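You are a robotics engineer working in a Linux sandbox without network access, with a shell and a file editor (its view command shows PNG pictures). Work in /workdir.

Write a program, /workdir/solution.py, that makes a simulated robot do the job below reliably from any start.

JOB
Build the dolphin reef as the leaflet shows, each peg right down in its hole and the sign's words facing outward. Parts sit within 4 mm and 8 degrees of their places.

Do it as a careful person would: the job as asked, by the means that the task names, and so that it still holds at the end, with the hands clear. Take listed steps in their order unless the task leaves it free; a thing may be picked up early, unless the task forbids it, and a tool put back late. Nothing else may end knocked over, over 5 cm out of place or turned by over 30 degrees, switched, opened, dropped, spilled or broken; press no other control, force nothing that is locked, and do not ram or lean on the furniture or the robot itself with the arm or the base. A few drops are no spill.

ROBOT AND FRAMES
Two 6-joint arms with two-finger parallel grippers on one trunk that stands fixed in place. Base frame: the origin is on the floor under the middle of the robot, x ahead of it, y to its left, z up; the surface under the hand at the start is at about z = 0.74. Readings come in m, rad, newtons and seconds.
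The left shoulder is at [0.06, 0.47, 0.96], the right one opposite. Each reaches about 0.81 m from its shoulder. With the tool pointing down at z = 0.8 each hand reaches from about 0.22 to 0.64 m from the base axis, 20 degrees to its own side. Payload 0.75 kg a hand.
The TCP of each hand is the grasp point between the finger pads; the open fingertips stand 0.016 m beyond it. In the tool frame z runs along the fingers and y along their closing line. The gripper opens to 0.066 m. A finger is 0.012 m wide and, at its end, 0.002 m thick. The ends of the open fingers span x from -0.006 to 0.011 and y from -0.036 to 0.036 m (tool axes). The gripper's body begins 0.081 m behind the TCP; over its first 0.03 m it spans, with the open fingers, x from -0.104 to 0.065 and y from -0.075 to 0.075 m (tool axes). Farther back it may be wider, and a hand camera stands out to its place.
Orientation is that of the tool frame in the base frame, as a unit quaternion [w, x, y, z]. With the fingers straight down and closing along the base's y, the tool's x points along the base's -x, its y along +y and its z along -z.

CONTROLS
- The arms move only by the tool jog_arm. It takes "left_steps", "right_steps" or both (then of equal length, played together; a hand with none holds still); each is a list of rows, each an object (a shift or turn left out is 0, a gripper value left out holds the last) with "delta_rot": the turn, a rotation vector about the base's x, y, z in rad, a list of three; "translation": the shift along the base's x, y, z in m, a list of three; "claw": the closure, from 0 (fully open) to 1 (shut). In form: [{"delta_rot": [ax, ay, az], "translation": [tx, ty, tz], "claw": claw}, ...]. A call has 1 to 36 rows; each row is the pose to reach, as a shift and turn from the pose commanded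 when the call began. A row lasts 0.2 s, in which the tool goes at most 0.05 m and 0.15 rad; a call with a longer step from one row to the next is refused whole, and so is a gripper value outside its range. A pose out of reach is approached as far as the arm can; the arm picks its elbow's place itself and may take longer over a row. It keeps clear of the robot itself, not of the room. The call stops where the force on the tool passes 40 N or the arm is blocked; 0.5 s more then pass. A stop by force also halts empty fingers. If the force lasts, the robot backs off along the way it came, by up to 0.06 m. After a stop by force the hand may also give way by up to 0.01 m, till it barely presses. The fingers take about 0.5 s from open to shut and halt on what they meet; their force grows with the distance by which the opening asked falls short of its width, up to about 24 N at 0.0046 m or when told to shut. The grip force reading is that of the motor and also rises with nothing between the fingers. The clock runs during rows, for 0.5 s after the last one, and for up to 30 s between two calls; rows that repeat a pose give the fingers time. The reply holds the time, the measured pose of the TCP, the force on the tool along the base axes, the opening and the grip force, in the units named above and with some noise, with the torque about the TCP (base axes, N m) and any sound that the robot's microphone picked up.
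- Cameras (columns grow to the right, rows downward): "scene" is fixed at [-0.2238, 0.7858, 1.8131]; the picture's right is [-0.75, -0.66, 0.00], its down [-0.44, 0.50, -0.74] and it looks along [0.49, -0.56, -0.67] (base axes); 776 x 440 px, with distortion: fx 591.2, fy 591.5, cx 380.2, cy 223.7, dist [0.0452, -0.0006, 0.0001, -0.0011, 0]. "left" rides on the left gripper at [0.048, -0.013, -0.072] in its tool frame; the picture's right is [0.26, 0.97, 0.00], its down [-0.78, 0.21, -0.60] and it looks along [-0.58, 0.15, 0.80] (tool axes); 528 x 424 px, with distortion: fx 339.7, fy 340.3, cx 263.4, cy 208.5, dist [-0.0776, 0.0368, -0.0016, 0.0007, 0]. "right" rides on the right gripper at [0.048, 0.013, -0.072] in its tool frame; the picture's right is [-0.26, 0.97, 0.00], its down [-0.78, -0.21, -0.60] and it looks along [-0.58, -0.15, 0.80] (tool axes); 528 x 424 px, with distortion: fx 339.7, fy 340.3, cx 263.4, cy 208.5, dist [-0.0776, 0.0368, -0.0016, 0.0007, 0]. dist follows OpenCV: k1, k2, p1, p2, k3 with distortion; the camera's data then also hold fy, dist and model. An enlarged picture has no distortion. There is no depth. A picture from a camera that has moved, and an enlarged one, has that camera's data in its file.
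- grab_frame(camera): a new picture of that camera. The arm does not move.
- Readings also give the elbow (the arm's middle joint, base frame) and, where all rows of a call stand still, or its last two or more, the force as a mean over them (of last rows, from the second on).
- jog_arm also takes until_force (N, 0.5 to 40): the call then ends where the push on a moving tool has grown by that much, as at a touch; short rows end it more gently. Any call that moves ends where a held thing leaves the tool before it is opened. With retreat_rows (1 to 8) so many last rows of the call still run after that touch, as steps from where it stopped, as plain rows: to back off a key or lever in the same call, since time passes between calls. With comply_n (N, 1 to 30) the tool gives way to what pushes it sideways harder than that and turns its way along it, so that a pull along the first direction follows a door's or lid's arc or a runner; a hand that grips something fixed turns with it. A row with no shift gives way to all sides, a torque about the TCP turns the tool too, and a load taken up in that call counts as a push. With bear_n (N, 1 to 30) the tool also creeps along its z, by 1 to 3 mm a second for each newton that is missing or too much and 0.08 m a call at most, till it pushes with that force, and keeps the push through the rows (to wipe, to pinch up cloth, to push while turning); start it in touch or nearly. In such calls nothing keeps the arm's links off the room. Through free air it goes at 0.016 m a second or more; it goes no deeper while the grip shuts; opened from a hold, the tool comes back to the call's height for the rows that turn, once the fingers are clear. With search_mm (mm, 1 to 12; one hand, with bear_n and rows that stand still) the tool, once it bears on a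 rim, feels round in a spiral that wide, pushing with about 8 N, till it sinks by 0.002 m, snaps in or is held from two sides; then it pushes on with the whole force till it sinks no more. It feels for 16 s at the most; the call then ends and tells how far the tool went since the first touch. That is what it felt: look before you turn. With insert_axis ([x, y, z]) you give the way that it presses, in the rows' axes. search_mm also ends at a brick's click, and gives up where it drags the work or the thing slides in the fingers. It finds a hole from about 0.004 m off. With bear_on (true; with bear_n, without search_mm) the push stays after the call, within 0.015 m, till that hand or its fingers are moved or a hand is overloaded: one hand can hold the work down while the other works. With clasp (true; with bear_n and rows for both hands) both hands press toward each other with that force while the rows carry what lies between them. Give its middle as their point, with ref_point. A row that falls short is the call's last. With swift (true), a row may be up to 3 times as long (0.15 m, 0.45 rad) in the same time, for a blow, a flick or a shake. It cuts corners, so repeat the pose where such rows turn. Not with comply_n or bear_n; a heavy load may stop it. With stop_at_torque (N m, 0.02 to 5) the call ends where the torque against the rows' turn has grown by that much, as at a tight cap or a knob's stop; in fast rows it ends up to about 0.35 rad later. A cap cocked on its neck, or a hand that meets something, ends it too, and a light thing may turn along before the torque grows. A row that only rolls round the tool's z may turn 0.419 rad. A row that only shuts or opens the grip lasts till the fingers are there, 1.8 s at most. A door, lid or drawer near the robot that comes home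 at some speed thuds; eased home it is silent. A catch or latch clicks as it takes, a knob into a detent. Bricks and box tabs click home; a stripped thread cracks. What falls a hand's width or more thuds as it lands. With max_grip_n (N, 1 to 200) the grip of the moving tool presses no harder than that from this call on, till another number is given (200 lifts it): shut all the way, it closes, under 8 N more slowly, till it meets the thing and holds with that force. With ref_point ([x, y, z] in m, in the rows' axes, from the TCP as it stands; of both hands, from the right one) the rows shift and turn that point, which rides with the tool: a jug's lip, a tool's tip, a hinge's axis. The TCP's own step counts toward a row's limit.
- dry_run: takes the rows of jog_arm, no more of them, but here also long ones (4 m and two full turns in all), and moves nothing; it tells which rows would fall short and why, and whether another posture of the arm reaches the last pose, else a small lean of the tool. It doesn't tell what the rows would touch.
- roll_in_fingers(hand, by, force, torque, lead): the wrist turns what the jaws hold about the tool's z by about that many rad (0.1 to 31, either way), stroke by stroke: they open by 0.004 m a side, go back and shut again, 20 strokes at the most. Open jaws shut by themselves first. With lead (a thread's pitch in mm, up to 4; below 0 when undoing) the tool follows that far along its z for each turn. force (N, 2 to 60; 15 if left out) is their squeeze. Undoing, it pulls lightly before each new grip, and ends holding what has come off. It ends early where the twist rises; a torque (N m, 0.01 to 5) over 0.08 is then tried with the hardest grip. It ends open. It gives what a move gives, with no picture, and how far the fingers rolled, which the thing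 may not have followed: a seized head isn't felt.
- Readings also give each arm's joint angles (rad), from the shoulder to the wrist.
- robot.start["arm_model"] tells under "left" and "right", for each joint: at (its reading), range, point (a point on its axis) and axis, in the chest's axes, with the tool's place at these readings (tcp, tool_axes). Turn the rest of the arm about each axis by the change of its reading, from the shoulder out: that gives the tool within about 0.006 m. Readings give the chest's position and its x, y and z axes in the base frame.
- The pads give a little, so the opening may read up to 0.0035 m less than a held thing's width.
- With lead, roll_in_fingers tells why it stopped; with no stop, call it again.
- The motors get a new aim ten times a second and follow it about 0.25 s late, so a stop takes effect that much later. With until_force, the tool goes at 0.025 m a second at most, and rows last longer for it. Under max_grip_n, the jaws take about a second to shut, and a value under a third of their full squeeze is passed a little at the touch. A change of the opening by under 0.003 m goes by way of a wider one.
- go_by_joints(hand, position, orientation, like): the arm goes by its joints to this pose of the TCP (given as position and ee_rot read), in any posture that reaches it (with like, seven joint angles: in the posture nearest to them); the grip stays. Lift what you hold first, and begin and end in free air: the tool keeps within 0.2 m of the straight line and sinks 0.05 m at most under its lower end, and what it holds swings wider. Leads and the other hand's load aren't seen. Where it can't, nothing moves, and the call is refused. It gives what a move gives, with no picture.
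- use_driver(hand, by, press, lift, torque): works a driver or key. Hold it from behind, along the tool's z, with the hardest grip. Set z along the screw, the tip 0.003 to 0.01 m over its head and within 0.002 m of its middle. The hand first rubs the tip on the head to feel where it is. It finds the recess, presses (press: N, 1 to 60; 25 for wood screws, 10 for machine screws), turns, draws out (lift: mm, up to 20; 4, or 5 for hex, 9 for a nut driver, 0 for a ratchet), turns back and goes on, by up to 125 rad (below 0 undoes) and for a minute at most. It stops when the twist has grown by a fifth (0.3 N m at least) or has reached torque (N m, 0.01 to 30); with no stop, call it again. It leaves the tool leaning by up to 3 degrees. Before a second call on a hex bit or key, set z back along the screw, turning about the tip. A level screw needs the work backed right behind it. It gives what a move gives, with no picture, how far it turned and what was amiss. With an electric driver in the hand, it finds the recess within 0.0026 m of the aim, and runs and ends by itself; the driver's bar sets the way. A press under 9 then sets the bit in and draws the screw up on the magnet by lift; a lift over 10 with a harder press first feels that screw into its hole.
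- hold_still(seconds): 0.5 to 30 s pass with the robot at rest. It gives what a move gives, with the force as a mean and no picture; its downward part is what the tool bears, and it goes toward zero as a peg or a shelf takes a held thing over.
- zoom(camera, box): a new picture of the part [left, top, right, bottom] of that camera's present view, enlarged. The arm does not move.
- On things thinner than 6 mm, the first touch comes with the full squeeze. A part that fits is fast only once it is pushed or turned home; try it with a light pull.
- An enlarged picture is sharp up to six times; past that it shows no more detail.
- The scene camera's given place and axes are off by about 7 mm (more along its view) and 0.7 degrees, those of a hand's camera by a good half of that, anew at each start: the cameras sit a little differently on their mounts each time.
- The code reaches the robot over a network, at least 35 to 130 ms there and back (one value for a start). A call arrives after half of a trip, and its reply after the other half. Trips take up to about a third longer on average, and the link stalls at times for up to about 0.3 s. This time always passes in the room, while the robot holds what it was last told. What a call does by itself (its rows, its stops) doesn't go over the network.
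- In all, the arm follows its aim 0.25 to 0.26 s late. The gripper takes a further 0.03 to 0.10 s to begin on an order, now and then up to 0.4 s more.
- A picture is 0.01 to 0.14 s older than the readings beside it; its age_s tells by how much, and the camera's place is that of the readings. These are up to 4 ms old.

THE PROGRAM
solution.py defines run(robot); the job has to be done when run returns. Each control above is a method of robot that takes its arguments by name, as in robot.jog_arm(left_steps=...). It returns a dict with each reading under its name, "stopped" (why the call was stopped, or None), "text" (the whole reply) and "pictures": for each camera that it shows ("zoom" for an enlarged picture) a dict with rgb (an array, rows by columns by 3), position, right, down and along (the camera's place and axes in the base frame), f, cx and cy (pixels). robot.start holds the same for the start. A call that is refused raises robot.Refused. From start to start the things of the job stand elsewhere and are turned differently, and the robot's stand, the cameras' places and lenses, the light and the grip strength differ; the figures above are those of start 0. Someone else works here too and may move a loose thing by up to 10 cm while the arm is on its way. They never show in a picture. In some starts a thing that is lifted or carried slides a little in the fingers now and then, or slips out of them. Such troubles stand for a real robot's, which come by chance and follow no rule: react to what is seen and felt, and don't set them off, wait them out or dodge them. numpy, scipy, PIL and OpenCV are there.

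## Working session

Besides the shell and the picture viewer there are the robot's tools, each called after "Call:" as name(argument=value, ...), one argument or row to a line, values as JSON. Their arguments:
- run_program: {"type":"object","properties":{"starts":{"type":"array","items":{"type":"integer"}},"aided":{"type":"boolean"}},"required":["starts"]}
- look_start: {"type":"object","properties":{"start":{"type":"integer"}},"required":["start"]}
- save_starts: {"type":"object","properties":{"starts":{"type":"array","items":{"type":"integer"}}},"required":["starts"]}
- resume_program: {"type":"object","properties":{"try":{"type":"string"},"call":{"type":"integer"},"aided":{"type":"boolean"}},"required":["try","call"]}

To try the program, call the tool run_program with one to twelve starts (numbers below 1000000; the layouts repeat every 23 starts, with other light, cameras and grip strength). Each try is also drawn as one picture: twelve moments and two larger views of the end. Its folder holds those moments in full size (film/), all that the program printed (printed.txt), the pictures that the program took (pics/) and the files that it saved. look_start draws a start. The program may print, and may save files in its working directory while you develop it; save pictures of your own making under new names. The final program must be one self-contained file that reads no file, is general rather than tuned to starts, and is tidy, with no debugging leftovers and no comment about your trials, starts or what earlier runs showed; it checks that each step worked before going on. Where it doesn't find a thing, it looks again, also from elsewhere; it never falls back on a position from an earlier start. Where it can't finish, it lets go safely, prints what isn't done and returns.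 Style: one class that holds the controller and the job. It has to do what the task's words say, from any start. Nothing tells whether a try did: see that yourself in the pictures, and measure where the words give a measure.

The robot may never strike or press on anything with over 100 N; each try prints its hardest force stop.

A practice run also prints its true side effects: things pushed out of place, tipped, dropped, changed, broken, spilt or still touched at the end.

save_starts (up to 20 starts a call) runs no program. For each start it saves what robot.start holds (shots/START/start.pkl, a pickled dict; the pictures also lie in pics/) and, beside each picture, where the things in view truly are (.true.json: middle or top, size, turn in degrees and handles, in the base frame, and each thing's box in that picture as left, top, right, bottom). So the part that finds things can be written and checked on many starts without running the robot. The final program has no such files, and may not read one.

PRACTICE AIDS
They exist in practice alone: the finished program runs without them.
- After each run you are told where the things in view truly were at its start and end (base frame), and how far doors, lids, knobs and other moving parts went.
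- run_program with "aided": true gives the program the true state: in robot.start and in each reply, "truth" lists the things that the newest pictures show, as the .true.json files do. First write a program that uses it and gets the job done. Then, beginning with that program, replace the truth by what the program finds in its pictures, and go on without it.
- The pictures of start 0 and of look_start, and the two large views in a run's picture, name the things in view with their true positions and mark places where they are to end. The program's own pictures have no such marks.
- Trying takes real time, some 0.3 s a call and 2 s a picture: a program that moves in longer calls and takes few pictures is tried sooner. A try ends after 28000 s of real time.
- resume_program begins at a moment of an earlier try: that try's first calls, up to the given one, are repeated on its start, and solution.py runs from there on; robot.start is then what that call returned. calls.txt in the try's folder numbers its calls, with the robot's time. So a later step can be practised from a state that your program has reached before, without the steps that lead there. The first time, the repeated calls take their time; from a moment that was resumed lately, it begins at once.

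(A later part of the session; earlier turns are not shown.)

```bash
cd /workdir && cat src/a_geom.py src/b_kit.py
```

```text
"""Builds the dolphin reef with two arms.

The base, the drying boards and the parts are found by fitting their shapes to the edges in the hands' pictures; the
same fits show where the soft arms and their cameras truly are. In the leaflet's order each part is taken up, passed
from hand to hand where its hole calls for another grip, and pegged in while the free hand's camera watches. Each step
is checked; after a trouble the part is looked for and tried again.
"""
import functools
import itertools
from types import SimpleNamespace

import cv2
import numpy as np
from scipy.linalg import block_diag
from scipy.ndimage import map_coordinates
from scipy.sparse.csgraph import dijkstra
from scipy.spatial import ConvexHull
from scipy.spatial.transform import Rotation

MM, DEG = 0.001, np.pi / 180
UP = np.array([0.0, 0.0, 1.0])


# ---------------------------------------------------------------- poses

def turn(axis, angle):
    """Rotation matrices about the axis 0, 1 or 2; the angle may be an array."""
    i, j = (axis + 1) % 3, (axis + 2) % 3
    R = np.zeros(np.shape(angle) + (3, 3))
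    R[..., axis, axis] = 1
    R[..., i, i] = R[..., j, j] = np.cos(angle)
    R[..., j, i], R[..., i, j] = np.sin(angle), -np.sin(angle)
    return R


rx, ry, rz = (functools.partial(turn, axis) for axis in range(3))


def rot(vector):
    return cv2.Rodrigues(np.array(vector, float))[0]


def rotvec(R):
    return Rotation.from_matrix(R).as_rotvec()


def norm(v):
    return np.sqrt(np.square(v).sum(-1))


def unit(v):
    v = np.asarray(v, float)
    return v / (norm(v)[..., None] + 1e-12)


def pose(R, p=(0, 0, 0)):
    T = np.zeros(np.broadcast_shapes(np.shape(R)[:-2], np.shape(p)[:-1]) + (4, 4))
    T[..., :3, :3], T[..., :3, 3], T[..., 3, 3] = R, p, 1
    return T


def shift(x, y, z):
    return pose(np.eye(3), np.stack(np.broadcast_arrays(x, y, z), -1))


def inv(T):
    R = np.swapaxes(T[..., :3, :3], -1, -2)
    return pose(R, -(R @ T[..., :3, 3:])[..., 0])


def apply(T, points):
    """Points carried by a pose; a stack of poses gives a stack of point sets."""
    if T.ndim == 2:
        return np.asarray(points) @ T[:3, :3].T + T[:3, 3]
    return np.asarray(points) @ np.swapaxes(T[..., :3, :3], -1, -2) + T[..., None, :3, 3]


def from_twist(twist):
    """The pose of a twist (shift, rotation vector)."""
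    return pose(rot(twist[3:]), twist[:3])


def to_twist(T):
    return np.concatenate([T[:3, 3], rotvec(T[:3, :3])])


def adjoint(T):
    """Carries a small twist from the frame T into T's parent frame."""
    (x, y, z), R = T[:3, 3], T[:3, :3]
    A = np.zeros((6, 6))
    A[:3, :3] = A[3:, 3:] = R
    A[:3, 3:] = np.array([[0, -z, y], [z, 0, -x], [-y, x, 0]]) @ R
    return A


def pose_steps(start, goal, stride, swing):
    """Evenly spaced poses after the start up to the goal, at most so far and so much turned apart."""
    way, spin = (goal - start)[:3, 3], rotvec(goal[:3, :3] @ start[:3, :3].T)
    count = int(max(norm(way) / stride, norm(spin) / swing)) + 1
    return [pose(rot(s * spin) @ start[:3, :3], start[:3, 3] + s * way) for s in np.arange(1, count + 1) / count]


def ease(count):
    """Shares of a way for so many rows, with a soft start and end."""
    shares = np.arange(1, count + 1) / count
    return shares ** 2 * (3 - 2 * shares)


# ---------------------------------------------------------------- solids

def make_solid(pieces, marks=()):
    """A body of convex pieces (points in mm, paint) and surface marks (polygon, facing, paint)."""
    verts, planes, spans, edges = [], [], [], []
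    for points, paint in pieces:
        points, first = np.asarray(points, float) * MM, len(verts)
        hull = ConvexHull(points)
        for a, (face, beside) in enumerate(zip(hull.simplices, hull.neighbors)):
            for k, b in enumerate(beside):
                na, nb = hull.equations[a, :3], hull.equations[b, :3]
                if a < b and na @ nb < 1 - 1e-9:
                    edges.append((first + face[k - 1], first + face[k - 2], na, nb, na + nb, paint, False))
        planes.append(np.unique(hull.equations.round(7), axis=0))
        spans.append(slice(first, first + len(points)))
        verts.extend(points)
    for polygon, facing, paint in marks:
        polygon, first = np.asarray(polygon, float) * MM, len(verts)
        for a in range(len(polygon)):
            b = (a + 1) % len(polygon)
            out = np.cross(polygon[b] - polygon[a], facing)
            out *= np.sign(out @ (polygon[a] - polygon.mean(0)))
            if norm(out) > 3 * MM:
                edges.append((first + a, first + b, facing, facing, out, paint, True))
        verts.extend(polygon)
    verts = np.array(verts)
    centres = np.array([(verts[s].min(0) + verts[s].max(0)) / 2 for s in spans])
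    centre = (verts.min(0) + verts.max(0)) / 2
    start, end, face_a, face_b, outward, paint, is_mark = map(np.array, zip(*edges))
    return SimpleNamespace(
        verts=verts, planes=planes, spans=spans, centres=centres, centre=centre,
        radii=np.array([norm(verts[s] - c).max() for s, c in zip(spans, centres)]),
        radius=norm(verts - centre).max(), start=start, end=end, face_a=face_a, face_b=face_b,
        outward=outward, paint=paint, is_mark=is_mark, coat=pieces[0][1])


def ray_depths(solid, eye, rays, grow=0.0):
    """How far each unit ray from the eye runs till it enters the solid (inf where it misses)."""
    depth = np.full(len(rays), np.inf)
    offsets = solid.centres - eye
    along = rays @ offsets.T
    reach = solid.radii + 2 * max(grow, 0)
    near = (np.square(offsets).sum(1) - along ** 2 < reach ** 2) & (along > -reach)
    for k in np.flatnonzero(near.any(0)):
        rows, planes = np.flatnonzero(near[:, k]), solid.planes[k]
        slope = rays[rows] @ planes[:, :3].T + 1e-13
        t = (grow - planes[:, 3] - planes[:, :3] @ eye) / slope
        enter = np.where(slope < 0, t, 0).max(1)
        leave = np.where(slope > 0, t, np.inf).min(1)
        depth[rows] = np.minimum(depth[rows], np.where(enter < leave, enter, np.inf))
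    return depth


def outline(solid, eye, spacing):
    """Points of the silhouette and the marks as seen from the eye: place, outward normal, edge."""
    a, b = solid.verts[solid.start], solid.verts[solid.end]
    sight = unit(eye - a)
    front_a, front_b = (solid.face_a * sight).sum(1), (solid.face_b * sight).sum(1)
    facing = front_a > np.where(solid.paint == "stripe", 0.4, 0.2)
    edges = np.flatnonzero(np.where(solid.is_mark, facing, front_a * front_b < 0) & (solid.paint != ""))
    lengths = norm(np.cross(b[edges] - a[edges], sight[edges])) * np.where(solid.paint[edges] == "hole", 2.5, 1)
    ends = np.cumsum(lengths)
    stops = np.arange(spacing / 2, lengths.sum(), spacing)
    k = np.minimum(np.searchsorted(ends, stops), len(edges) - 1)
    edge, share = edges[k], 1 - (ends[k] - stops) / lengths[k]
    points = a[edge] + share[:, None] * (b[edge] - a[edge])
    normals = unit(np.cross(b[edge] - a[edge], points - eye))
    normals *= np.sign((normals * solid.outward[edge]).sum(1))[:, None]
    depth = ray_depths(solid, eye, unit(points + 0.25 * MM * normals - eye))
    keep = depth - norm(points - eye) > np.where(solid.is_mark[edge], -2.5 * MM, 12 * MM)
    return points[keep], normals[keep], edge[keep]


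def block(x, y, z, bevel=0.0):
    """Corner points of a box between the given limits, its edges bevelled."""
    limits = np.array([x, y, z], float)
    signs = np.array(list(itertools.product((-1, 1), repeat=3)))
    centre, half = limits.mean(1), np.ptp(limits, axis=1) / 2
    if not bevel:
        return centre + signs * half
    return np.vstack([centre + signs * (half - bevel * (1 - axis)) for axis in np.eye(3)])


def rectangle(x, y, z, length, width):
    return [(x + i * length / 2, y + j * width / 2, z) for i, j in ((-1, -1), (1, -1), (1, 1), (-1, 1))]


def slab(points, inward, half, bevel):
    """Points (x, z) of a plate's outline, drawn out to both of its bevelled faces."""
    rings = [(points, half - bevel), (points + bevel * inward, half)]
    return np.array([[(x, side * y, z) for x, z in ring] for ring, y in rings for side in (-1, 1)])


def peg(length, width):
    return block((-length / 2, length / 2), (-width / 2, width / 2), (-13, 2), 0.8)


def loft(sections, chord, corners=14):
    """Pieces of a tapering body through sections (x, y, z, half chord, half thickness)."""
    sections = np.asarray(sections, float)
    angles = np.arange(corners) * 2 * np.pi / corners
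    rings = []
    for (*centre, a, b), tangent in zip(sections, np.gradient(sections[:, :3], axis=0)):
        across = unit(np.cross(tangent, chord))
        rings.append(centre + a * np.outer(np.cos(angles), unit(chord)) + b * np.outer(np.sin(angles), across))
    return [np.vstack(pair) for pair in zip(rings, rings[1:])]


def both_sides(pieces):
    return pieces + [p * (1, -1, 1) for p in pieces]


def wave_shape(height, back, front, stripe, bevel, socket):
    """A wave between its back and front outlines, with two stripes and a socket on top."""
    sides = []
    for line, side in ((np.array(back, float), 1), (np.array(front, float), -1)):
        tangent = unit(np.gradient(line, axis=0))
        inward = side * np.column_stack([tangent[:, 1], -tangent[:, 0]])
        inward[0] = (side * 0.3, 0)
        sides.append(slab(line, inward, 9, bevel))
    rings = np.concatenate(sides).transpose(1, 0, 2)
    pieces = [(np.vstack(pair), "blue") for pair in zip(rings, rings[1:])] + [(peg(20, 10), "peg")]
    marks = [(rectangle(socket[0], 0, height, socket[1], socket[1]), UP, "hole")]
    line = np.array(stripe, float).reshape(2, -1, 2)
    for a, b in zip(line[:, :-1].reshape(-1, 2), line[:, 1:].reshape(-1, 2)):
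        along = unit(b - a)
        wide, a, b = 0.6 * np.array([along[1], -along[0]]), a + 2 * along, b - 2 * along
        for side in (-1, 1):
            corners = [(x, side * 9.1, z) for x, z in (a - wide, a + wide, b + wide, b - wide)]
            marks.append((corners, np.array([0.0, side, 0.0]), "stripe"))
    return pieces, marks


def plant_shape(paint, foot, bevel, branches):
    """A flat plant: a foot and mirrored branches through points (x, z, radius)."""
    circle = np.array([(np.cos(a), np.sin(a)) for a in np.arange(12) * np.pi / 6])
    pieces = [block((-foot[0], foot[0]), (-6, 6), (0, foot[1]), bevel)]
    for branch in branches:
        discs = [slab((x, z) + r * circle, -circle, 6, bevel).reshape(-1, 3) for x, z, r in branch]
        limbs = [np.vstack(pair) for pair in zip(discs, discs[1:])]
        pieces += limbs + [p * (-1, 1, 1) for p in limbs if branch[-1][0] > 2]
    return [(p, paint) for p in pieces] + [(peg(20, 10), "peg")], []


def dolphin_shape(scale, offset, collar, body, fin, flipper, fluke, chords):
    """A dolphin on its collar; the sections are those of the medium one."""
    pieces = loft(body, (0, 1, 0), 20) + loft(fin, (1, 0, 0), 10)
    pieces += both_sides(loft(flipper, (1, *chords[0]), 10) + loft(fluke, (1, *chords[1]), 10))
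    pieces = [scale * p + (offset[0], 0, offset[1]) for p in pieces]
    pieces.append(block((-collar[0], collar[0]), (-collar[1], collar[1]), (0, 12), 0.6))
    return [(p, "dolphin") for p in pieces] + [(peg(8, 8), "peg")], []


def turtle_shape(collar, shell, head, flipper, leg, chords):
    pieces = loft(shell, (0, 1, 0), 20) + loft(head, (0, 1, 0), 12)
    pieces += both_sides(loft(flipper, (1, *chords[0]), 10) + loft(leg, (1, *chords[1]), 10))
    pieces.append(block((-collar[0], collar[0]), (-collar[1], collar[1]), (0, 10), 0.6))
    return [(p, "turtle") for p in pieces] + [(peg(8, 8), "peg")], []


def sign_shape(bevel):
    return [(block((-38, 38), (-4, 4), (0, 26), bevel), "sign"), (peg(40, 6), "peg")], []


def base_shape(rim, bevel, play, holes):
    """The slab within its rim, with its top at z = 0 and holes (x, y, length, width)."""
    rim = np.array(rim, float)
    tangent = unit(np.roll(rim, -1, 0) - np.roll(rim, 1, 0))
    inner = rim + bevel * np.column_stack([-tangent[:, 1], tangent[:, 0]])
    levels = ((inner, 0), (rim, -bevel), (rim, bevel - 42), (inner, -42))
    points = [(x, y, z) for ring, z in levels for x, y in ring]
    return [(points, "base")], [(rectangle(x, y, 0, a + play, b + play), UP, "hole") for x, y, a, b in holes]


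def board_shape(holes, posts=()):
    pieces = [(block((-100, 100), (-115, 115), (-20, 0), 0.5), "board")]
    pieces += [(block((x - 10, x + 10), (y - 9, y + 9), (-1, 28), 0.5), "") for x, y in posts]
    return pieces, [(rectangle(x, y, 0, a + 1, b + 1), UP, "hole") for x, y, a, b in holes]


def finger_shape(side):
    """A finger in the tool's axes, with the inner face of its tip at y = 0."""
    def rings(*levels):
        return [(x, side * y, z) for z, xs, ys in levels for x in xs for y in ys]
    middle, root = (-28, (-16.4, 18.4), (4.4, 20.9)), (-44, (-22.3, 23), (6, 28))
    return [(rings((16, (-0.5, 9.45), (0, 1.7)), middle), "black"), (rings(middle, root), ""),
            (rings(root, (-47, (-24, 28), (6, 29)), (-58, (-28, 31), (7, 29)), (-81, (-22, 27), (7, 29))), "")], []


def distance_field(solid):
    """The distance to a solid on a grid around it."""
    cell = max(2.5 * MM, solid.radius / 36)
    low, high = solid.verts.min(0) - 6 * cell, solid.verts.max(0) + 7 * cell
    grid = np.stack(np.meshgrid(*(np.arange(a, b, cell) for a, b in zip(low, high)), indexing="ij"))
    points, values = grid.reshape(3, -1).astype(np.float32), np.inf
    compass = unit([way for way in itertools.product((-1, 0, 1), repeat=3) if any(way)])
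    for span, planes in zip(solid.spans, solid.planes):
        ways = np.float32(np.vstack([compass, planes[:, :3]]))
        values = np.minimum(values, (ways @ points - np.float32(ways @ solid.verts[span].T).max(1)[:, None]).max(0))
    return SimpleNamespace(low=low, cell=cell, values=values.reshape(grid.shape[1:]))


def distances(field, points):
    """How far points are from a field's solid; beyond the grid this errs on the near side."""
    cells = (points.reshape(-1, 3) - field.low) / field.cell
    inside = np.clip(cells, 0, np.array(field.values.shape) - 1)
    near, beyond = map_coordinates(field.values, inside.T, order=1), norm(cells - inside) * field.cell
    far = np.sqrt(near ** 2 + beyond ** 2 + 12 * field.cell * beyond)
    return np.where(beyond > 0, far, near).reshape(points.shape[:-1])


def spread_points(points, count):
    """So many of the points, as far from each other as may be."""
    chosen, gaps = [], norm(points - points.mean(0))
    for _ in range(count):
        chosen.append(points[gaps.argmax()])
        gaps = np.minimum(gaps, norm(points - chosen[-1]))
    return np.array(chosen)


def rest_turns(solid, field):
    """The orientations in which a solid can rest on a level surface."""
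    mass, hull, turns = field.low + field.cell * np.argwhere(field.values < 0).mean(0), ConvexHull(solid.verts), []
    for face in np.argsort(-hull.equations @ np.r_[mass, 1]):
        down = hull.equations[face, :3]
        shares = np.linalg.lstsq((solid.verts[hull.simplices[face]] - mass).T, down, rcond=None)[0]
        if shares.min() >= 0 and all(-R[2] @ down < np.cos(15 * DEG) for R in turns):
            turns.append(Rotation.align_vectors([-UP], [down])[0].as_matrix())
    return turns


def resting(solid, R, spot):
    """The pose in which a solid, turned so, has its middle over a spot and its lowest point level with it."""
    return pose(R, spot - np.r_[R[:2] @ solid.centre, (solid.verts @ R[2]).min()])


# ---------------------------------------------------------------- the kit, in mm
# A part's frame lies where its peg meets its body: x along the part, y through it, z up.

# The leaflet, in its order: what each part stands on, where, and the size of its peg.
LEAFLET = {
    "seaweed": ("base", (-132.9, -7.6, 0), (20, 10)),
    "pink coral": ("base", (115.3, -11.3, 0), (20, 10)),
    "orange coral": ("base", (-15, 62.6, 0), (20, 10)),
    "short wave": ("base", (27.2, -11.4, 0), (20, 10)),
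    "medium wave": ("base", (-77.9, 28.5, 0), (20, 10)),
    "tall wave": ("base", (65.1, 55.7, 0), (20, 10)),
    "sign": ("base", (37.4, -69.4, 0), (40, 6)),
    "turtle": ("base", (-64.7, -49.5, 0), (8, 8)),
    "small dolphin": ("short wave", (0.3, 0, 58), (8, 8)),
    "medium dolphin": ("medium wave", (0.2, 0, 92), (8, 8)),
    "large dolphin": ("tall wave", (0.6, 0, 125), (8, 8)),
}
DOLPHIN = dict(
    collar=(6.1, 6),
    body=[(-55.1, 0, -8.2, 2.4, 0.4), (-43.3, 0, -0.8, 3.6, 4), (-37.1, 0, 3.4, 4.9, 5.6), (-25.7, 0, 10.4, 8.2, 9),
          (-16.4, 0, 14.3, 9.9, 10.6), (-5, 0, 18, 11.2, 12.6), (3.9, 0, 20.6, 12, 13), (12, 0, 23.2, 11.5, 12.1),
          (22.1, 0, 24.4, 10.3, 11.4), (28.6, 0, 25.4, 8.7, 9.7), (30.5, 0, 25.2, 7.7, 8.6),
          (37.9, 0, 24.9, 3.8, 3.1), (45.6, 0, 26.1, 1.5, 1.6)],
    fin=[(-4.7, 0, 29, 11.4, 2.9), (-12.7, 0, 36.3, 6.1, 1.9), (-18.5, 0, 38.8, 3.6, 1.5),
         (-22.2, 0, 39.7, 1.7, 1.2)],
    flipper=[(15.3, 7.9, 16.1, 6, 3.3), (10.5, 16.5, 10.6, 4.3, 1.9), (4, 23.9, 4.8, 0.5, 0.9)],
    fluke=[(-48.8, -0.5, -5.2, 6.2, 2.6), (-52.9, 8.3, -7.7, 4.4, 2.2), (-56.7, 13.8, -9.5, 2.4, 1.7),
           (-61.1, 18.5, -11.3, 0.6, 0.7)], chords=[(0.21, 0.36), (0.32, 0.39)])
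SHAPES = {
    "seaweed": plant_shape(
        paint="green", foot=(13.9, 6.5), bevel=1,
        branches=[[(0, 4.3, 3.5), (0, 66, 3.5)], [(-0.3, 5.6, 3.4), (10, 19.6, 3.4), (9, 33.5, 3.5),
                  (15, 49.8, 3.6)]]),
    "pink coral": plant_shape(
        paint="pink", foot=(14, 6.9), bevel=0.3,
        branches=[[(-0.1, 5, 3.9), (0, 37, 4)], [(2.2, 8.9, 4), (12, 34, 4)], [(4.2, 8.8, 3.8), (14.3, 16.4, 4.1),
                  (21.1, 25.1, 3.9)]]),
    "orange coral": plant_shape(
        paint="orange", foot=(14, 6.7), bevel=0.5,
        branches=[[(-0.1, 5, 3.8), (0, 48, 3.8)], [(0.3, 9.3, 2.4), (13.7, 20.9, 4.3), (24.8, 25.5, 2.9),
                  (27.1, 35.9, 3.8)], [(13, 19.8, 3.8), (16, 42, 3.8)]]),
    "short wave": wave_shape(
        height=58,
        back=[(-28.1, 0), (-22.3, 6.1), (-17.5, 14.6), (-15, 23.8), (-14.3, 32), (-14.9, 45.9), (-13.4, 51.1),
              (-7.8, 57.8), (7.7, 57.7), (16.7, 56.7), (23.6, 54.1), (26.7, 50.6), (29.7, 42.7), (28.8, 38.1)],
        front=[(24.2, 0), (16.3, 4.4), (10.8, 12.6), (9.4, 22.6), (11, 31.4), (13.5, 35.9), (15.6, 37.9), (17.6, 39),
               (18.6, 38.9), (19.5, 38.9), (21.3, 37.7), (22.4, 35.3), (24.4, 34), (26.2, 34.7)],
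        stripe=[(-18.9, 2.6), (-9.8, 14.2), (-4.7, 42.7), (9.5, 50.9), (-11.8, 2.6), (-2.9, 13.9), (1.8, 38.8),
                (16.5, 46.8)], bevel=1.3, socket=(0.27, 8.4)),
    "medium wave": wave_shape(
        height=92,
        back=[(-28, 0), (-21.6, 10.7), (-17.2, 24), (-14.5, 41.9), (-14.3, 58.4), (-15, 76), (-13, 85.3),
              (-7.7, 91.8), (9.2, 91.7), (17.8, 90.4), (23.5, 88.1), (27.8, 82.8), (29.8, 74.7), (27.7, 69.8)],
        front=[(24.5, 0), (15.7, 10.6), (11.4, 23.2), (9.6, 41), (10.6, 59.4), (12.9, 68.4), (15.3, 71.7),
               (17.3, 72.7), (17.8, 72.8), (19.8, 72.8), (22, 70.7), (21.9, 70), (23.6, 68.2), (25.3, 68.2)],
        stripe=[(-19, 2.2), (-9.5, 23.2), (-4.4, 76.9), (9.4, 85), (-11.9, 2.2), (-2.6, 22.8), (2.5, 73.2),
                (16.4, 80.9)], bevel=1.3, socket=(0.24, 8.38)),
    "tall wave": wave_shape(
        height=125,
        back=[(-27.8, 0), (-21, 15.7), (-17.1, 32), (-14.7, 51.5), (-14, 74.7), (-14.7, 96.9), (-14.2, 112.1),
              (-12.1, 119.5), (-7.3, 124.9), (9.3, 124.8), (20.1, 123.2), (25.6, 119.6), (27.6, 116.3), (30, 110.3),
              (29, 104.7)],
        front=[(24.7, 0), (16.4, 15.4), (11.9, 33.6), (10, 56.1), (10.1, 77.7), (11.9, 97.4), (14.2, 103.1),
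               (15.6, 104.3), (16.7, 105.3), (19.5, 105.8), (20.8, 105.3), (22.4, 103.2), (23.7, 101.4), (25, 101),
               (26.6, 101.6)],
        stripe=[(-18.7, 1.9), (-9.1, 32.1), (-4.2, 109.9), (9.5, 117.9), (-11.6, 1.9), (-2.2, 31.6), (2.8, 106.3),
                (16.5, 113.8)], bevel=1.3, socket=(0.57, 8.45)),
    "sign": sign_shape(bevel=1.2),
    "turtle": turtle_shape(
        collar=(6, 6.1),
        shell=[(-25.8, 0, 11.5, 2.3, 1.9), (-23.1, 0, 12.6, 6.7, 3.6), (-18.3, 0, 13.5, 11.9, 5.8),
               (-8.7, 0, 14.7, 16.6, 8.6), (-1.8, 0, 14.9, 17.9, 9.8), (5.8, 0, 14.8, 16.9, 9.2),
               (14.7, 0, 14.4, 13.8, 6.5), (18.8, 0, 14.6, 7.4, 4.8), (20.3, 0, 15, 5.1, 3.9)],
        head=[(18.6, 0, 14.2, 5.1, 4.5), (23.4, 0, 14, 4.3, 3.7), (29.7, 0, 15.9, 5.2, 4.4), (33.1, 0, 16.4, 3.5, 3),
              (34.3, 0, 16.3, 1.7, 1.8)],
        flipper=[(14.6, 10.4, 11.5, 4.7, 3.3), (16.7, 20, 10.2, 4.2, 2.6), (16.1, 25.5, 9.2, 4.1, 2.2),
                 (12.4, 29.5, 8.3, 2.8, 1.7), (5.2, 34, 7, 0.5, 0.8)],
        leg=[(-17.3, 10.3, 10.7, 5.2, 2.9), (-23.4, 15.7, 8.8, 5, 2), (-30.4, 16.8, 7, 1.1, 1)],
        chords=[(0.04, 0.01), (0.26, 0.09)]),
    "small dolphin": dolphin_shape(0.772, (0.1, 1.7), **DOLPHIN),
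    "medium dolphin": dolphin_shape(1, (0, 0), **DOLPHIN),
    "large dolphin": dolphin_shape(1.257, (-0.1, -1.9), **DOLPHIN),
    "base": base_shape(
        rim=[(168.7, 21.8), (161.4, 48), (142.7, 70.3), (112, 86.5), (74.5, 95.1), (33.1, 98.4), (-38.7, 99.4),
             (-80.4, 96.2), (-118.6, 86.6), (-147.8, 69.1), (-162.8, 46.4), (-167.8, 23), (-167.4, -20.1),
             (-162.6, -45.3), (-148.2, -68.7), (-119.5, -87.2), (-81.6, -97.5), (-37.8, -101), (29.3, -98.1),
             (72.6, -92.6), (108.6, -82.1), (137.6, -65.2), (155.7, -43.7), (165.7, -17.3)], bevel=2.4, play=0.32,
        holes=[(*at[:2], *size) for on, at, size in LEAFLET.values() if on == "base"]),
    "coral board": board_shape([(x, y, 20, 10) for x in (-50, 50) for y in (-85, 0, 85)]),
    "dolphin board": board_shape([(-58, -85, 40, 6), (58, -85, 8, 8)], posts=[(0, 90), (-52, 5), (76, 5)]),
}
```

```bash
cd /workdir && cat src/c_vision.py src/d_arms.py
```

```text
# ---------------------------------------------------------------- pictures

# Paints in log chroma (red/green, green/blue): hue in degrees, spread across it, least and most saturation.
PAINTS = {
    "blue": (213, 0.16, 0.30, 2.5), "green": (134, 0.17, 0.28, 2.0), "pink": (-17, 0.17, 0.28, 1.2),
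    "orange": (46, 0.11, 0.62, 2.0), "dolphin": (50, 0.10, 0.45, 1.3), "turtle": (54, 0.11, 0.25, 1.2),
    "base": (41, 0.10, 0.18, 1.0), "board": (61, 0.07, 0.18, 0.7), "peg": (57, 0.10, 0.25, 1.0),
    "sign": (72, 0.06, 0.06, 0.27), "black": (0, 0.14, -0.12, 0.12), "sheen": (38, 0.10, 0.12, 0.6),
}


def table_white(rgb):
    """The colour cast of a picture, from its bright and pale parts."""
    pixels = cv2.blur(rgb, (5, 5))[::4, ::4].reshape(-1, 3) + 1.0
    top = pixels.max(1)
    pale = pixels[(pixels.min(1) > 0.64 * top) & (top >= np.median(top)) & (top < 252)]
    return np.median(pale / pale.mean(1)[:, None], 0) if len(pale) > 50 else np.ones(3)


def make_view(camera, picture, white):
    image = (picture["rgb"] / white).astype(np.float32)
    return SimpleNamespace(camera=camera, image=image, f=picture["f"], blurred={},
                           centre=np.array([picture["cx"], picture["cy"]]) - 0.38,
                           size=np.array(image.shape[1::-1]))


def project(view, points):
    """Pixels of points given in the camera's frame."""
    return view.centre + view.f * points[..., :2] / np.maximum(points[..., 2:], 1e-3)


def blurred(view, step):
    if step not in view.blurred:
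        view.blurred[step] = cv2.GaussianBlur(view.image, (0, 0), 0.25 + 0.45 * step)
    return view.blurred[step]


def likeness(colours, paint):
    """How well colours fit a paint, from 0 to 1."""
    hue, spread, least, most = PAINTS[paint]
    logs = np.log(colours + 6)
    a, b = logs[..., 0] - logs[..., 1], logs[..., 1] - logs[..., 2]
    c, s = np.float32(np.cos(hue * DEG)), np.float32(np.sin(hue * DEG))
    along, across = a * c + b * s, b * c - a * s
    top = np.maximum(np.maximum(colours[..., 0], colours[..., 1]), colours[..., 2])
    beyond = np.maximum(0, np.maximum(least * top / (top + 12) - along, along - most))
    fit = np.exp(-0.5 * (np.square(across / spread) + np.square(beyond / 0.07)))
    return fit / (1 + (top / 95) ** 6) if paint == "black" else fit


def edge_likeness(inside, outside, paint):
    """How well the colours on both sides of an edge fit the border of that paint; varnish looks pale there."""
    if paint in ("hole", "stripe"):
        contrast = np.log((outside.sum(-1) + 30) / (inside.sum(-1) + 30))
        if paint == "hole":
            return np.clip(0.05 + 2.2 * contrast, 0.03, 1)
        return np.clip(-4 * contrast, 0, 1) * (0.2 + 0.8 * likeness(outside, "blue"))
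    fit = likeness(inside, paint)
    if paint in ("dolphin", "turtle"):
        fit = np.maximum(fit, 0.8 * likeness(inside, "sheen"))
    return (0.04 + 0.96 * fit) * (1 - 0.55 * likeness(outside, paint))


def find_edges(view, pixels, normals, paints, step, count=9):
    """Edges along each pixel's normal, up to count steps away: their offsets and strengths."""
    stops = np.arange(-count - 3, count + 4) * step
    tangents = normals[:, ::-1] * (1, -1)
    line = pixels[:, None] + stops[:, None] * normals[:, None]
    lines = np.concatenate([line + k * step * tangents[:, None] for k in (-1.5, 0, 1.5)]).astype(np.float32)
    colours = cv2.remap(blurred(view, step), lines, None, cv2.INTER_LINEAR, borderMode=cv2.BORDER_REPLICATE)
    left, middle, right = colours.reshape(3, len(pixels), -1, 3)
    profile = (left + middle + right) / 3
    rise = profile[:, 2:] - profile[:, :-2]
    slope = norm(2 * rise - rise.mean(-1, keepdims=True))
    before, here, after = slope[:, 1:-3], slope[:, 2:-2], slope[:, 3:-1]
    offsets = stops[3:-3] + step * np.clip(0.5 * (after - before) / (2 * here - before - after + 1e-6), -1, 1)
    floor = 7 + 0.07 * profile[:, 3:-3].mean(-1)
    strength = here ** 2 / (here ** 2 + floor ** 2 + 3 * np.square(right - left)[:, 3:-3].sum(-1))
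    strength *= (here >= before) & (here > after)
    for paint in set(paints):
        rows, k = paints == paint, 1 if paint == "stripe" else 2
        strength[rows] *= edge_likeness(profile[rows, 3 - k:-3 - k], profile[rows, 3 + k:k - 3], paint)
    return offsets, strength


def edge_maps(view, paint, step):
    """For 12 outward directions, how much each place of the shrunk picture looks like the paint's border."""
    if (paint, step) not in view.blurred:
        image = cv2.resize(blurred(view, step), None, fx=1 / step, fy=1 / step, interpolation=cv2.INTER_LINEAR)
        size, maps = image.shape[1::-1], []
        moved = [cv2.warpAffine(image, np.array([[1, 0, -1.2 * np.cos(a)], [0, 1, -1.2 * np.sin(a)]]), size,
                                borderMode=cv2.BORDER_REPLICATE) for a in np.arange(12) * np.pi / 6]
        change = [np.square(moved[k] - moved[k - 6]) @ np.ones(3, np.float32) for k in range(6)]
        floor = np.square(8 + 0.1 * image[..., 1])
        for k in range(12):
            strength = change[k % 6] / (change[k % 6] + floor + 2 * change[(k + 3) % 6])
            strength = cv2.dilate(strength * edge_likeness(moved[k - 6], moved[k], paint), np.ones((3, 3)))
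            maps.append(cv2.GaussianBlur(strength, (0, 0), 1.0))
        view.blurred[paint, step] = np.array(maps)
    return view.blurred[paint, step]


def shift_scores(view, pixels, normals, paints, step, count):
    """Mean border likeness of an outline for every shift of up to count steps each way."""
    scores = np.zeros((2 * count + 1, 2 * count + 1), np.float32)
    cells = np.round((pixels + 0.5) / step - 0.5).astype(int) - count
    ways = np.round(np.arctan2(normals[:, 1], normals[:, 0]) * 6 / np.pi).astype(int) % 12
    for (u, v), way, paint in zip(cells.tolist(), ways.tolist(), paints.tolist()):
        patch = edge_maps(view, paint, step)[way, max(v, 0):max(v + len(scores), 0), max(u, 0):max(u + len(scores), 0)]
        top, left = max(-v, 0), max(-u, 0)
        scores[top:top + patch.shape[0], left:left + patch.shape[1]] += patch - 0.15
    return 0.15 + scores / max(len(pixels), 1)


def pixel_gradients(view, T, points, normals):
    """Pixels and pixel normals of outline points, and how a twist of the body moves them along the normals."""
    seen, out = apply(T, points), normals @ T[:3, :3].T
    flat = norm(out[:, :2])[:, None]
    gain = view.f / np.maximum(seen[:, 2:], 1e-3) / flat
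    return project(view, seen), out[:, :2] / flat, gain * np.hstack([normals, np.cross(points, normals)])


def match_edges(offsets, strength, expected, width):
    """The likeliest edge near each expected offset: how far off it lies and how sure it is."""
    weights = strength * np.exp(-0.5 * np.square((offsets - expected[:, None]) / width))
    sharp = weights ** 2
    return (sharp * offsets).sum(1) / (sharp.sum(1) + 1e-12) - expected, weights.max(1)


def camera_pose(picture):
    u, _, v = np.linalg.svd(np.column_stack([picture["right"], picture["down"], picture["along"]]))
    return pose(u @ v, picture["position"])


def in_sight(screens, eye, points, skip=None):
    """Which points can be seen from the eye past the solids and balls."""
    solids, centres, radii = screens
    rays, lengths = unit(points - eye), norm(points - eye)
    along = rays @ (centres - eye).T
    hidden = (np.square(centres - eye).sum(1) - along ** 2 < radii ** 2) & (along > 0) & (along < lengths[:, None])
    clear = ~hidden.any(1)
    for name, (solid, T) in solids.items():
        if name != skip and np.any(norm(np.cross(rays[clear], apply(T, solid.centre) - eye)) < solid.radius):
            grow = -0.6 * MM if solid.radius > 0.12 else 0.6 * MM
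            clear[clear] = ray_depths(solid, apply(inv(T), eye), rays[clear] @ T[:3, :3], grow) > lengths[clear]
    return clear


def rough_matches(traces, cov, random):
    """Changes of the states that bring outlines near their edges in one view, and the step to go on with."""
    view, pixels = traces[0].view, np.vstack([t.pixels for t in traces])
    J = np.vstack([t.gradients @ t.lift for t in traces])
    doubt = np.sqrt(((J @ cov) * J).sum(1).mean())
    if doubt < 4:
        return [np.zeros(len(cov))], 1 if doubt < 1 else 2 if doubt < 2.5 else 3
    values, vectors = np.linalg.eigh(cov)
    changes = random.normal(size=(80, len(cov))) * np.sqrt(np.abs(values)) @ vectors.T
    changes *= np.linspace(0, 1.5, len(changes))[:, None] ** 0.5
    step = int(np.clip(norm(pixels.std(0)) / 22, 2, 4))
    count = int(min(4 * doubt / step + 2, 50))
    offsets = np.stack(np.meshgrid(*[np.arange(-count, count + 1) * step] * 2), -1)
    paints, found = np.concatenate([t.paints for t in traces]), []
    for change in changes:
        moved = [pixel_gradients(view, t.pose @ from_twist(t.lift @ change), t.points, t.normals) for t in traces]
        places, directions = np.vstack([m[0] for m in moved]), np.vstack([m[1] for m in moved])
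        back = (pixels - places).mean(0)
        if any(norm(places + back - other[3]).mean() < 0.6 * step for other in found):
            continue
        scores = shift_scores(view, places + back, directions, paints, step, count)
        scores -= 0.005 * np.square(offsets / doubt).sum(-1)
        best = back + offsets.reshape(-1, 2)[scores.argmax()]
        found.append((scores.max(), change, directions @ best, places + back))
    found.sort(key=lambda match: -match[0])
    gain = np.linalg.solve(50 * np.eye(len(cov)) + cov @ J.T @ J, cov @ J.T)
    return [np.zeros(len(cov))] + [change + gain @ miss for _, change, miss, _ in found[:3]], step


def edge_update(traces, cov, change, step):
    """One round of the Kalman update: the new change of the states, their covariance, and each point's sureness."""
    lift = np.vstack([t.lift for t in traces])
    spread = lift @ cov @ lift.T + np.diag(np.tile(np.repeat([0.08 * MM, 0.05 * DEG], 3) ** 2, len(traces)))
    edges = [find_edges(t.view, t.pixels, t.directions, t.paints, step) for t in traces]
    anchor = twists = (lift @ change).reshape(-1, 6)
    for width in (4, 3, 2.5, 2, 1.5, 1.5):
        blocks, pulls, sureness = [], [], []
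        for trace, (offsets, strength), twist, start in zip(traces, edges, twists, anchor):
            miss, sure = match_edges(offsets, strength, trace.gradients @ (twist - start), width * step)
            rough = np.where(trace.paints == "base", 0.5, 0.12) * MM / trace.pixel_size
            weights = sure ** 2 / (4 * (0.25 * step ** 2 + rough ** 2))
            blocks.append(trace.gradients.T @ (trace.gradients * weights[:, None]))
            pulls.append(trace.gradients.T @ (weights * miss) + blocks[-1] @ twist)
            sureness.append(sure)
        information = block_diag(*blocks)
        blend = np.linalg.inv(np.eye(len(spread)) + information @ spread)
        pull = blend @ np.concatenate(pulls)
        twists = (spread @ pull).reshape(-1, 6)
    shrink = cov @ lift.T @ blend @ information @ lift @ cov
    return cov @ lift.T @ pull, cov - (shrink + shrink.T) / 2, sureness


# ---------------------------------------------------------------- the arms

HANDS = ("left", "right")
OTHER = {"left": "right", "right": "left"}
SIDE = {"left": -1.0, "right": 1.0}
SHOULDERS = {hand: np.array([0.06, -0.47 * SIDE[hand], 0.96]) for hand in HANDS}
UPPER_ARM, FOREARM, HAND_LENGTH, CRANK = 0.30585, 0.3, 0.1997, 0.196
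JOINTS_LOW = np.array([-1.2, -0.9, 0.42, -2.9, 0.2, -2.98])
JOINTS_HIGH = np.array([1.7, 1.2, 2.7, 2.9, 2.12, 2.98])
REST = {"left": np.array([0.0, -0.3, 1.7, 0, 1.5, 0]), "right": np.array([0.25, -0.3, 1.7, 0, 1.5, 0])}
WIDE_OPEN = 66 * MM
FINGERTIP = np.array([4.5, 0, 15]) * MM


def read_pose(reply, hand):
    return pose(Rotation.from_quat(np.roll(reply[f"{hand}_ee_rot"], -1)).as_matrix(), reply[f"{hand}_position"])


def arm_links(hand, q):
    """The places of shoulder, elbow and wrist, the joints' axes and the tool's pose at joint angles q."""
    s, q = SIDE[hand], np.moveaxis(q, -1, 0)
    waist = rz(s * q[0])
    forearm = waist @ ry(q[1] + q[2]) @ rz(s * q[3])
    tool = forearm @ ry(q[4]) @ rz(s * q[5])
    elbow = SHOULDERS[hand] + UPPER_ARM * (waist @ ry(q[1] + CRANK))[..., 2]
    wrist = elbow + FOREARM * forearm[..., 2]
    axes = [s * waist[..., 2], waist[..., 1], waist[..., 1], s * forearm[..., 2], forearm[..., 1], s * tool[..., 2]]
    places = np.broadcast_arrays(SHOULDERS[hand], SHOULDERS[hand], elbow, wrist, wrist, wrist)
    return np.stack(places, -2), np.stack(axes, -2), pose(tool, wrist + HAND_LENGTH * tool[..., 2])


def tool_pose(hand, q):
    return arm_links(hand, q)[2]


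def joint_twists(hand, q):
    """How each joint moves the tool, as twists in the tool's frame."""
    places, axes, T = arm_links(hand, q)
    return adjoint(inv(T)) @ np.hstack([np.cross(places, axes), axes]).T


def read_joints(reply, hand):
    """The joint angles, made finer than their encoders' steps by the reading of the tool's pose."""
    q = np.delete(reply[f"{hand}_joint angles"], 2)
    J, miss = joint_twists(hand, q), to_twist(inv(tool_pose(hand, q)) @ read_pose(reply, hand))
    return q + J.T @ np.linalg.solve(J @ J.T + np.diag(np.repeat([0.2, 3.5], 3) ** 2), miss)


def solve_arm(hand, T):
    """The joint angles for tool poses, elbow up; not a number where a pose is too far."""
    s, wrist = SIDE[hand], T[..., :3, 3] - HAND_LENGTH * T[..., :3, 2] - SHOULDERS[hand]
    cosine = (np.square(wrist).sum(-1) - UPPER_ARM ** 2 - FOREARM ** 2) / (2 * UPPER_ARM * FOREARM)
    bend = np.arccos(np.where(np.abs(cosine) <= 1, cosine, np.nan))
    bearing = np.arctan2(wrist[..., 1], wrist[..., 0])
    lean = np.arctan2(norm(wrist[..., :2]), wrist[..., 2])
    lean = lean - np.arctan2(FOREARM * np.sin(bend), UPPER_ARM + FOREARM * cosine)
    M = np.swapaxes(rz(bearing) @ ry(lean + bend), -1, -2) @ T[..., :3, :3]
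    return np.stack([s * bearing, lean - CRANK, bend + CRANK, s * np.arctan2(M[..., 1, 2], M[..., 0, 2]),
                     np.arccos(np.clip(M[..., 2, 2], -1, 1)), s * np.arctan2(M[..., 2, 1], -M[..., 2, 0])], -1)


def joint_room(q):
    """How far joint angles are from their nearest limit; below 0 where they cannot be taken."""
    return np.nan_to_num(np.minimum(q - JOINTS_LOW, JOINTS_HIGH - q).min(-1), nan=-1)


def posture_cost(q):
    """Grows near the joints' limits, with a stretched elbow and with a straight or twisted wrist."""
    near = np.exp(-np.maximum(0, np.minimum(q - JOINTS_LOW, JOINTS_HIGH - q)) / (0.1, 0.06, 0.2, 0.2, 0.15, 0.12))
    return np.where(joint_room(q) > 0, 3 * near.sum(-1) + 0.15 * q[..., 3] ** 2, np.inf)


def joint_loads(hand, q):
    """The torques of the arm's own weight."""
    places, axes, T = arm_links(hand, q)
    shoulder, elbow, wrist = (places[..., k, :] for k in (0, 2, 3))
    loads = np.zeros(np.shape(q))
    for newtons, centre, joints in ((7.8, 0.3 * shoulder + 0.7 * elbow, 2), (7.4, 0.4 * elbow + 0.6 * wrist, 3),
                                    (7.4, wrist + 0.09 * T[..., :3, 2], 6)):
        loads[..., :joints] += (np.cross(centre[..., None, :] - places, -newtons * UP) * axes).sum(-1)[..., :joints]
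    return loads


def friction_lead(hand, q, way):
    """How far the command must lie beyond q for the joints to get there from that way (-1 to 1)."""
    loads = joint_loads(hand, q)
    friction = (3, 9.5, 6.5, 2, 3, 3) + np.abs(loads) * (0, 1.45, 0, 0, 0, 0)
    return (way * friction - (0, 3.3, 6.5, 0, 0, 0) - loads * (0, 2.9, 0, 15, 9, 0)) / 1000


@functools.lru_cache(None)
def hand_balls(hand):
    """Balls (x, y, z, radius) that cover the shut gripper, and which way each goes as it opens."""
    balls = []
    for z in (15, 12, 7, 0, -9, -20, -33, -50, -68):
        back = min(16 - z, 66)
        radius = min(0.9 + 0.17 * back, 12)
        for x in np.linspace(radius - 0.5 - 0.37 * back, 9.5 + 0.2 * back + 7 * (z < -45) - radius, 3):
            balls += [(x, side * (0.1 * back + radius), z, radius, side) for side in (-1, 1)]
    balls += [(x, y, -97, 22, 0) for x in (-4, 13) for y in (-60, -30, 0, 30, 60)]
    balls += [(0, -22, -142, 36, 0), (0, 22, -142, 36, 0), (0, 0, -190, 42, 0), (-50, 0, -138, 32, 0),
              (-86, -8, -116, 29, 0), (-86, 8, -116, 29, 0), (56, 15 * SIDE[hand], -82, 15, 0)]
    balls = np.array(balls)
    return balls[:, :3] * MM, balls[:, 3] * MM, np.outer(balls[:, 4], (0, 0.5, 0))


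def gripper_balls(hand, T, opening):
    centres, radii, parting = hand_balls(hand)
    return apply(T, centres + np.asarray(opening)[..., None, None] * parting), radii


def arm_balls(hand, q):
    """Balls that cover the upper arm and the forearm."""
    places = arm_links(hand, q)[0]
    shoulder, elbow, wrist = (places[..., k:k + 1, :] for k in (0, 2, 3))
    knee = shoulder + 0.3 * (rz(SIDE[hand] * q[..., 0]) @ ry(q[..., 1]))[..., None, :, 2]
    shares = np.linspace(0, 1, 7)[:, None]
    centres = np.concatenate([shoulder + shares[1:] * (knee - shoulder), elbow + shares[:-1] * (wrist - elbow)], -2)
    return centres, np.full(12, 0.05)


def ball_gaps(centres, radii, others, other_radii):
    """The least gap between sets of balls and one other set."""
    squares = np.square(centres).sum(-1)[..., None] + np.square(others).sum(-1) - 2 * centres @ others.T
    return (np.sqrt(np.abs(squares)) - radii[:, None] - other_radii).min((-1, -2))


# ---------------------------------------------------------------- grips

# The tool's pose in the part's frame before the fingers shut and after, the part's width there, and the opening.
GRIP = np.dtype([("pose", float, (4, 4)), ("hold", float, (4, 4)), ("width", float), ("opening", float),
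                 ("cost", float)])


def pinches(part):
    """Where the fingertips may pinch a part, in mm: the middle, the span between them, the cost of holding it so."""
    def flat(thickness, faces, rims):
        return ([((x, 0, z), (0, thickness, 0), cost) for x, z, cost in faces]
                + [(((a + x) / 2, 0, (b + z) / 2), (x - a, 0, z - b), cost) for a, b, x, z, cost in rims])

    if part.endswith("wave"):
        top = {"short": 58, "medium": 92, "tall": 125}[part.split()[0]]
        return flat(18, [(-1, z, z / 35) for z in np.linspace(13, top - 10, top // 18)] + [(18, top - 10, top / 20)],
                    [(-15, z, 10, z, 0.8 + z / 35) for z in {58: (22,), 92: (36, 54), 125: (45, 62, 80)}[top]]
                    + [(-15, top - 16, 30, top - 16, 1 + top / 35), (-13, top - 6, 28.5, top - 20, 2 + top / 35)]
                    + [(17.5, 0, 17.5, top - 1.5, 8)])
    if part.endswith("dolphin"):
        scale, rise = {"small": (0.772, 1.7), "medium": (1, 0), "large": (1.257, -1.9)}[part.split()[0]]
        spots = ((-25, 11, 17, 0.5), (-12, 15.7, 21, 0.3), (2, 20, 24, 0.3), (14, 23.4, 22.5, 0.2),
                 (19, 24.1, 22, 0.13), (24, 24.7, 21, 0.1))
        return [((scale * x, 0, scale * z + rise), ry(-slope) @ rx(roll * DEG) @ (0, scale * width, 0), abs(x) / 8)
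                for x, z, width, slope in spots for roll in (range(-60, 91, 30) if abs(x) > 20 else (0, -15, 15))]
    if part == "turtle":
        return ([((-1.5, 0, 14.5 - 6 * abs(roll)), rz(slew) @ rx(roll) @ (0, 36 - 12 * roll ** 2, 0),
                  20 * roll ** 2 + 2 * abs(slew)) for roll in (0, -0.25, 0.25, -0.5, 0.5) for slew in (0, -0.4, 0.4)]
                + [((28, 0, 15.5), rx(roll) @ (0, 10, 0), 12) for roll in np.arange(-1, 3) * np.pi / 4])
    if part == "sign":
        return flat(8, [(x, 14, abs(x) / 8) for x in (0, -14, 14, -28, 28)], [(x, 0, x, 26, 9) for x in (-31, 31)])
    faces, rims = {
        "seaweed": ([(0, 11), (0, 20), (0, 34), (0, 48), (0, 60)], [(-13, 26, 13, 26), (-18, 52, 12.5, 36)]),
        "pink coral": ([(0, 11), (0, 20), (0, 32), (18, 21)], [(-25, 25, 25, 25), (-15.3, 36.2, 17.7, 14.1)]),
        "orange coral": ([(0, 11), (0, 20), (0, 32), (0, 44), (25, 30)],
                         [(-30.5, 34, 30.5, 34), (-19.5, 43.4, 27.5, 24.4), (-2.8, 50.5, 27, 23.6)])}[part]
    faces, rims = {*faces, *((-x, z) for x, z in faces)}, {*rims, *((-x, z, -a, b) for a, b, x, z in rims)}
    return flat(12, [(x, z, z / 25 + abs(x) / 10) for x, z in sorted(faces)],
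                [(a, b, x, z, 2.5 + abs(z - b) / 25) for a, b, x, z in sorted(rims)])


def grip_openings(field, tools, widths):
    """How wide the fingers open to come in past the part's own shape; 0 where they cannot."""
    openings, way_in = np.zeros(len(tools)), tools @ shift(0, 0, -np.arange(0, 60, 6)[:, None] * MM)
    for spare in (5, 12, 20):
        opening = np.minimum(widths + spare * MM, WIDE_OPEN)
        centres, radii = gripper_balls("right", way_in, opening)
        openings = np.where((distances(field, centres) - radii).min((0, 2)) > (0.5 + spare / 8) * MM, opening, openings)
    return openings


def make_grips(part, field):
    """The tool's poses in the part's frame at which the gripper can come in and shut on it."""
    grips, (length, width), peg = [], LEAFLET[part][2], (0, 0, -9 if part in ROUND_PARTS else -7)
    for middle, span, cost in pinches(part) + [(peg, (length, 0, 0), 6), (peg, (0, width, 0), 5)]:
        down = unit(np.cross(span, np.cross(span, (0.001, 0, 1))))
        facing = np.column_stack([np.cross(unit(span), down), unit(span), down])
        # On a round body, or on the round ends of a plant's branches, the fingertips reach past the widest place.
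        by_branches = part in PLANTS and middle is not peg and not span[1]
        deeper = np.array((4, 4, 4) if part in ROUND_PARTS else (4, 0, 4) if by_branches else (0, 0, 0))
        for angle, flip in itertools.product(np.arange(0, 360, 5 if part == "turtle" else 10) * DEG, (0, np.pi)):
            R = facing @ ry(angle) @ rz(flip)
            T = pose(R, (middle + deeper * R[:, 2]) * MM) @ shift(*-FINGERTIP)
            grips.append((T, T, norm(span) * MM, 0, cost))
    grips = np.rec.array(grips, GRIP)
    grips.opening = grip_openings(field, grips.pose, grips.width)
    grips.cost += 0.1 * (20 - (grips.opening - grips.width) / MM)
    centres, radii = gripper_balls("right", grips.pose, grips.width)
    slack = np.where(radii < 3 * MM, 2.5 * MM, 1.2 * MM)
    return grips[(grips.opening > 0) & np.all(distances(field, centres) > radii - slack, 1)]


def askew(grips, field, slew):
    """The same grips come at from one side, by a rotation vector, so that the part turns as the fingers shut."""
    turned, pivots = grips.copy(), pose(np.eye(3), apply(grips.pose, FINGERTIP[None])[:, 0])
    turned.pose = pivots @ pose(rot(slew)) @ inv(pivots) @ grips.pose
    turned.opening = grip_openings(field, turned.pose, grips.width + 20 * MM * norm(slew))
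    return turned


def swept_balls(hand, grips):
    """Balls that cover the gripper at some grips, and its body on the way there and back."""
    centres, radii = gripper_balls(hand, grips.pose, grips.width)
    body = radii > 13 * MM
    behind = [centres[..., body, :] - share * STANDOFF * grips.pose[..., None, :3, 2] for share in (0.5, 1)]
    return np.concatenate([centres, *behind], -2), np.r_[radii, radii[body], radii[body]]


def tightness(gaps, least):
    """The cost of passing things with such gaps."""
    return np.where(gaps > least, 3 * np.exp(np.minimum(least - gaps, 0) / (4 * MM)), np.inf)


# ---------------------------------------------------------------- the bench

TABLE = 0.74
PEG_LENGTH = 13 * MM
ROUND_PARTS = ("turtle", "small dolphin", "medium dolphin", "large dolphin")
PLANTS = ("seaweed", "pink coral", "orange coral")
FIXTURES = ("base", "coral board", "dolphin board")
FINGERS = {f"{hand} finger {side:+}": (hand, side) for hand in HANDS for side in (-1, 1)}
NODES = ["scene", *HANDS, *(f"{hand} {what}" for hand in HANDS for what in ("arm", "camera")), *FINGERS, *SHAPES]
SLOTS = {name: slice(6 * k, 6 * k + 6) for k, name in enumerate(NODES)}
BEND_SLOTS = {hand: slice(6 * len(NODES) + 12 * k, 6 * len(NODES) + 12 * k + 12) for k, hand in enumerate(HANDS)}
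STATES = 6 * len(NODES) + 24

# Where the parts are set up to dry, in their boards' frames.
DRYING = {
    "orange coral": ("coral board", (-50, -85, 0)), "pink coral": ("coral board", (50, -85, 0)),
    "sign": ("dolphin board", (-58, -85, 0)), "large dolphin": ("dolphin board", (0, 90, 28)),
    "medium dolphin": ("dolphin board", (-52, 5, 28)), "small dolphin": ("dolphin board", (76, 5, 28)),
}
# Room that the arms keep out of, in the base's frame; the robot's stand is in the robot's.
KEEP_OUT = {
    "leaflet": [(x, y, z) for x in (-250, 170) for y, z in ((138, -42), (230, 223), (240, 223), (335, -42))],
    "parcel": block((290, 450), (225, 355), (-42, 50)),
    "other kit": block((-950, -560), (-160, 130), (-42, 20)),
    "side wall": block((625, 900), (-900, 600), (-100, 1200)),
    "stand": block((-300, 200), (-700, 700), (600, 835)),
}
OPAQUE = ("leaflet", "parcel", "stand")
STANDOFF, NUDGE = 0.065, 0.035
HANDOVER_COST = 5
POOR_FIT, GOOD_FIT, SURE_FIT = 0.18, 0.43, 0.55
LOOKOUTS = [("right", -0.42, 2), ("right", -0.12, 10), ("left", 0.26, 0), ("left", 0.43, -3),
            ("right", -0.28, 0), ("left", 0.11, -22), ("right", -0.5, -3)]
PEG_TIP = shift(0, 0, -PEG_LENGTH)


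def hole_of(table, part):
    """What a part stands on, and its pose there, by the leaflet or as it is set up to dry."""
    on, at = table[part][:2]
    return on, shift(*np.array(at) * MM)
```

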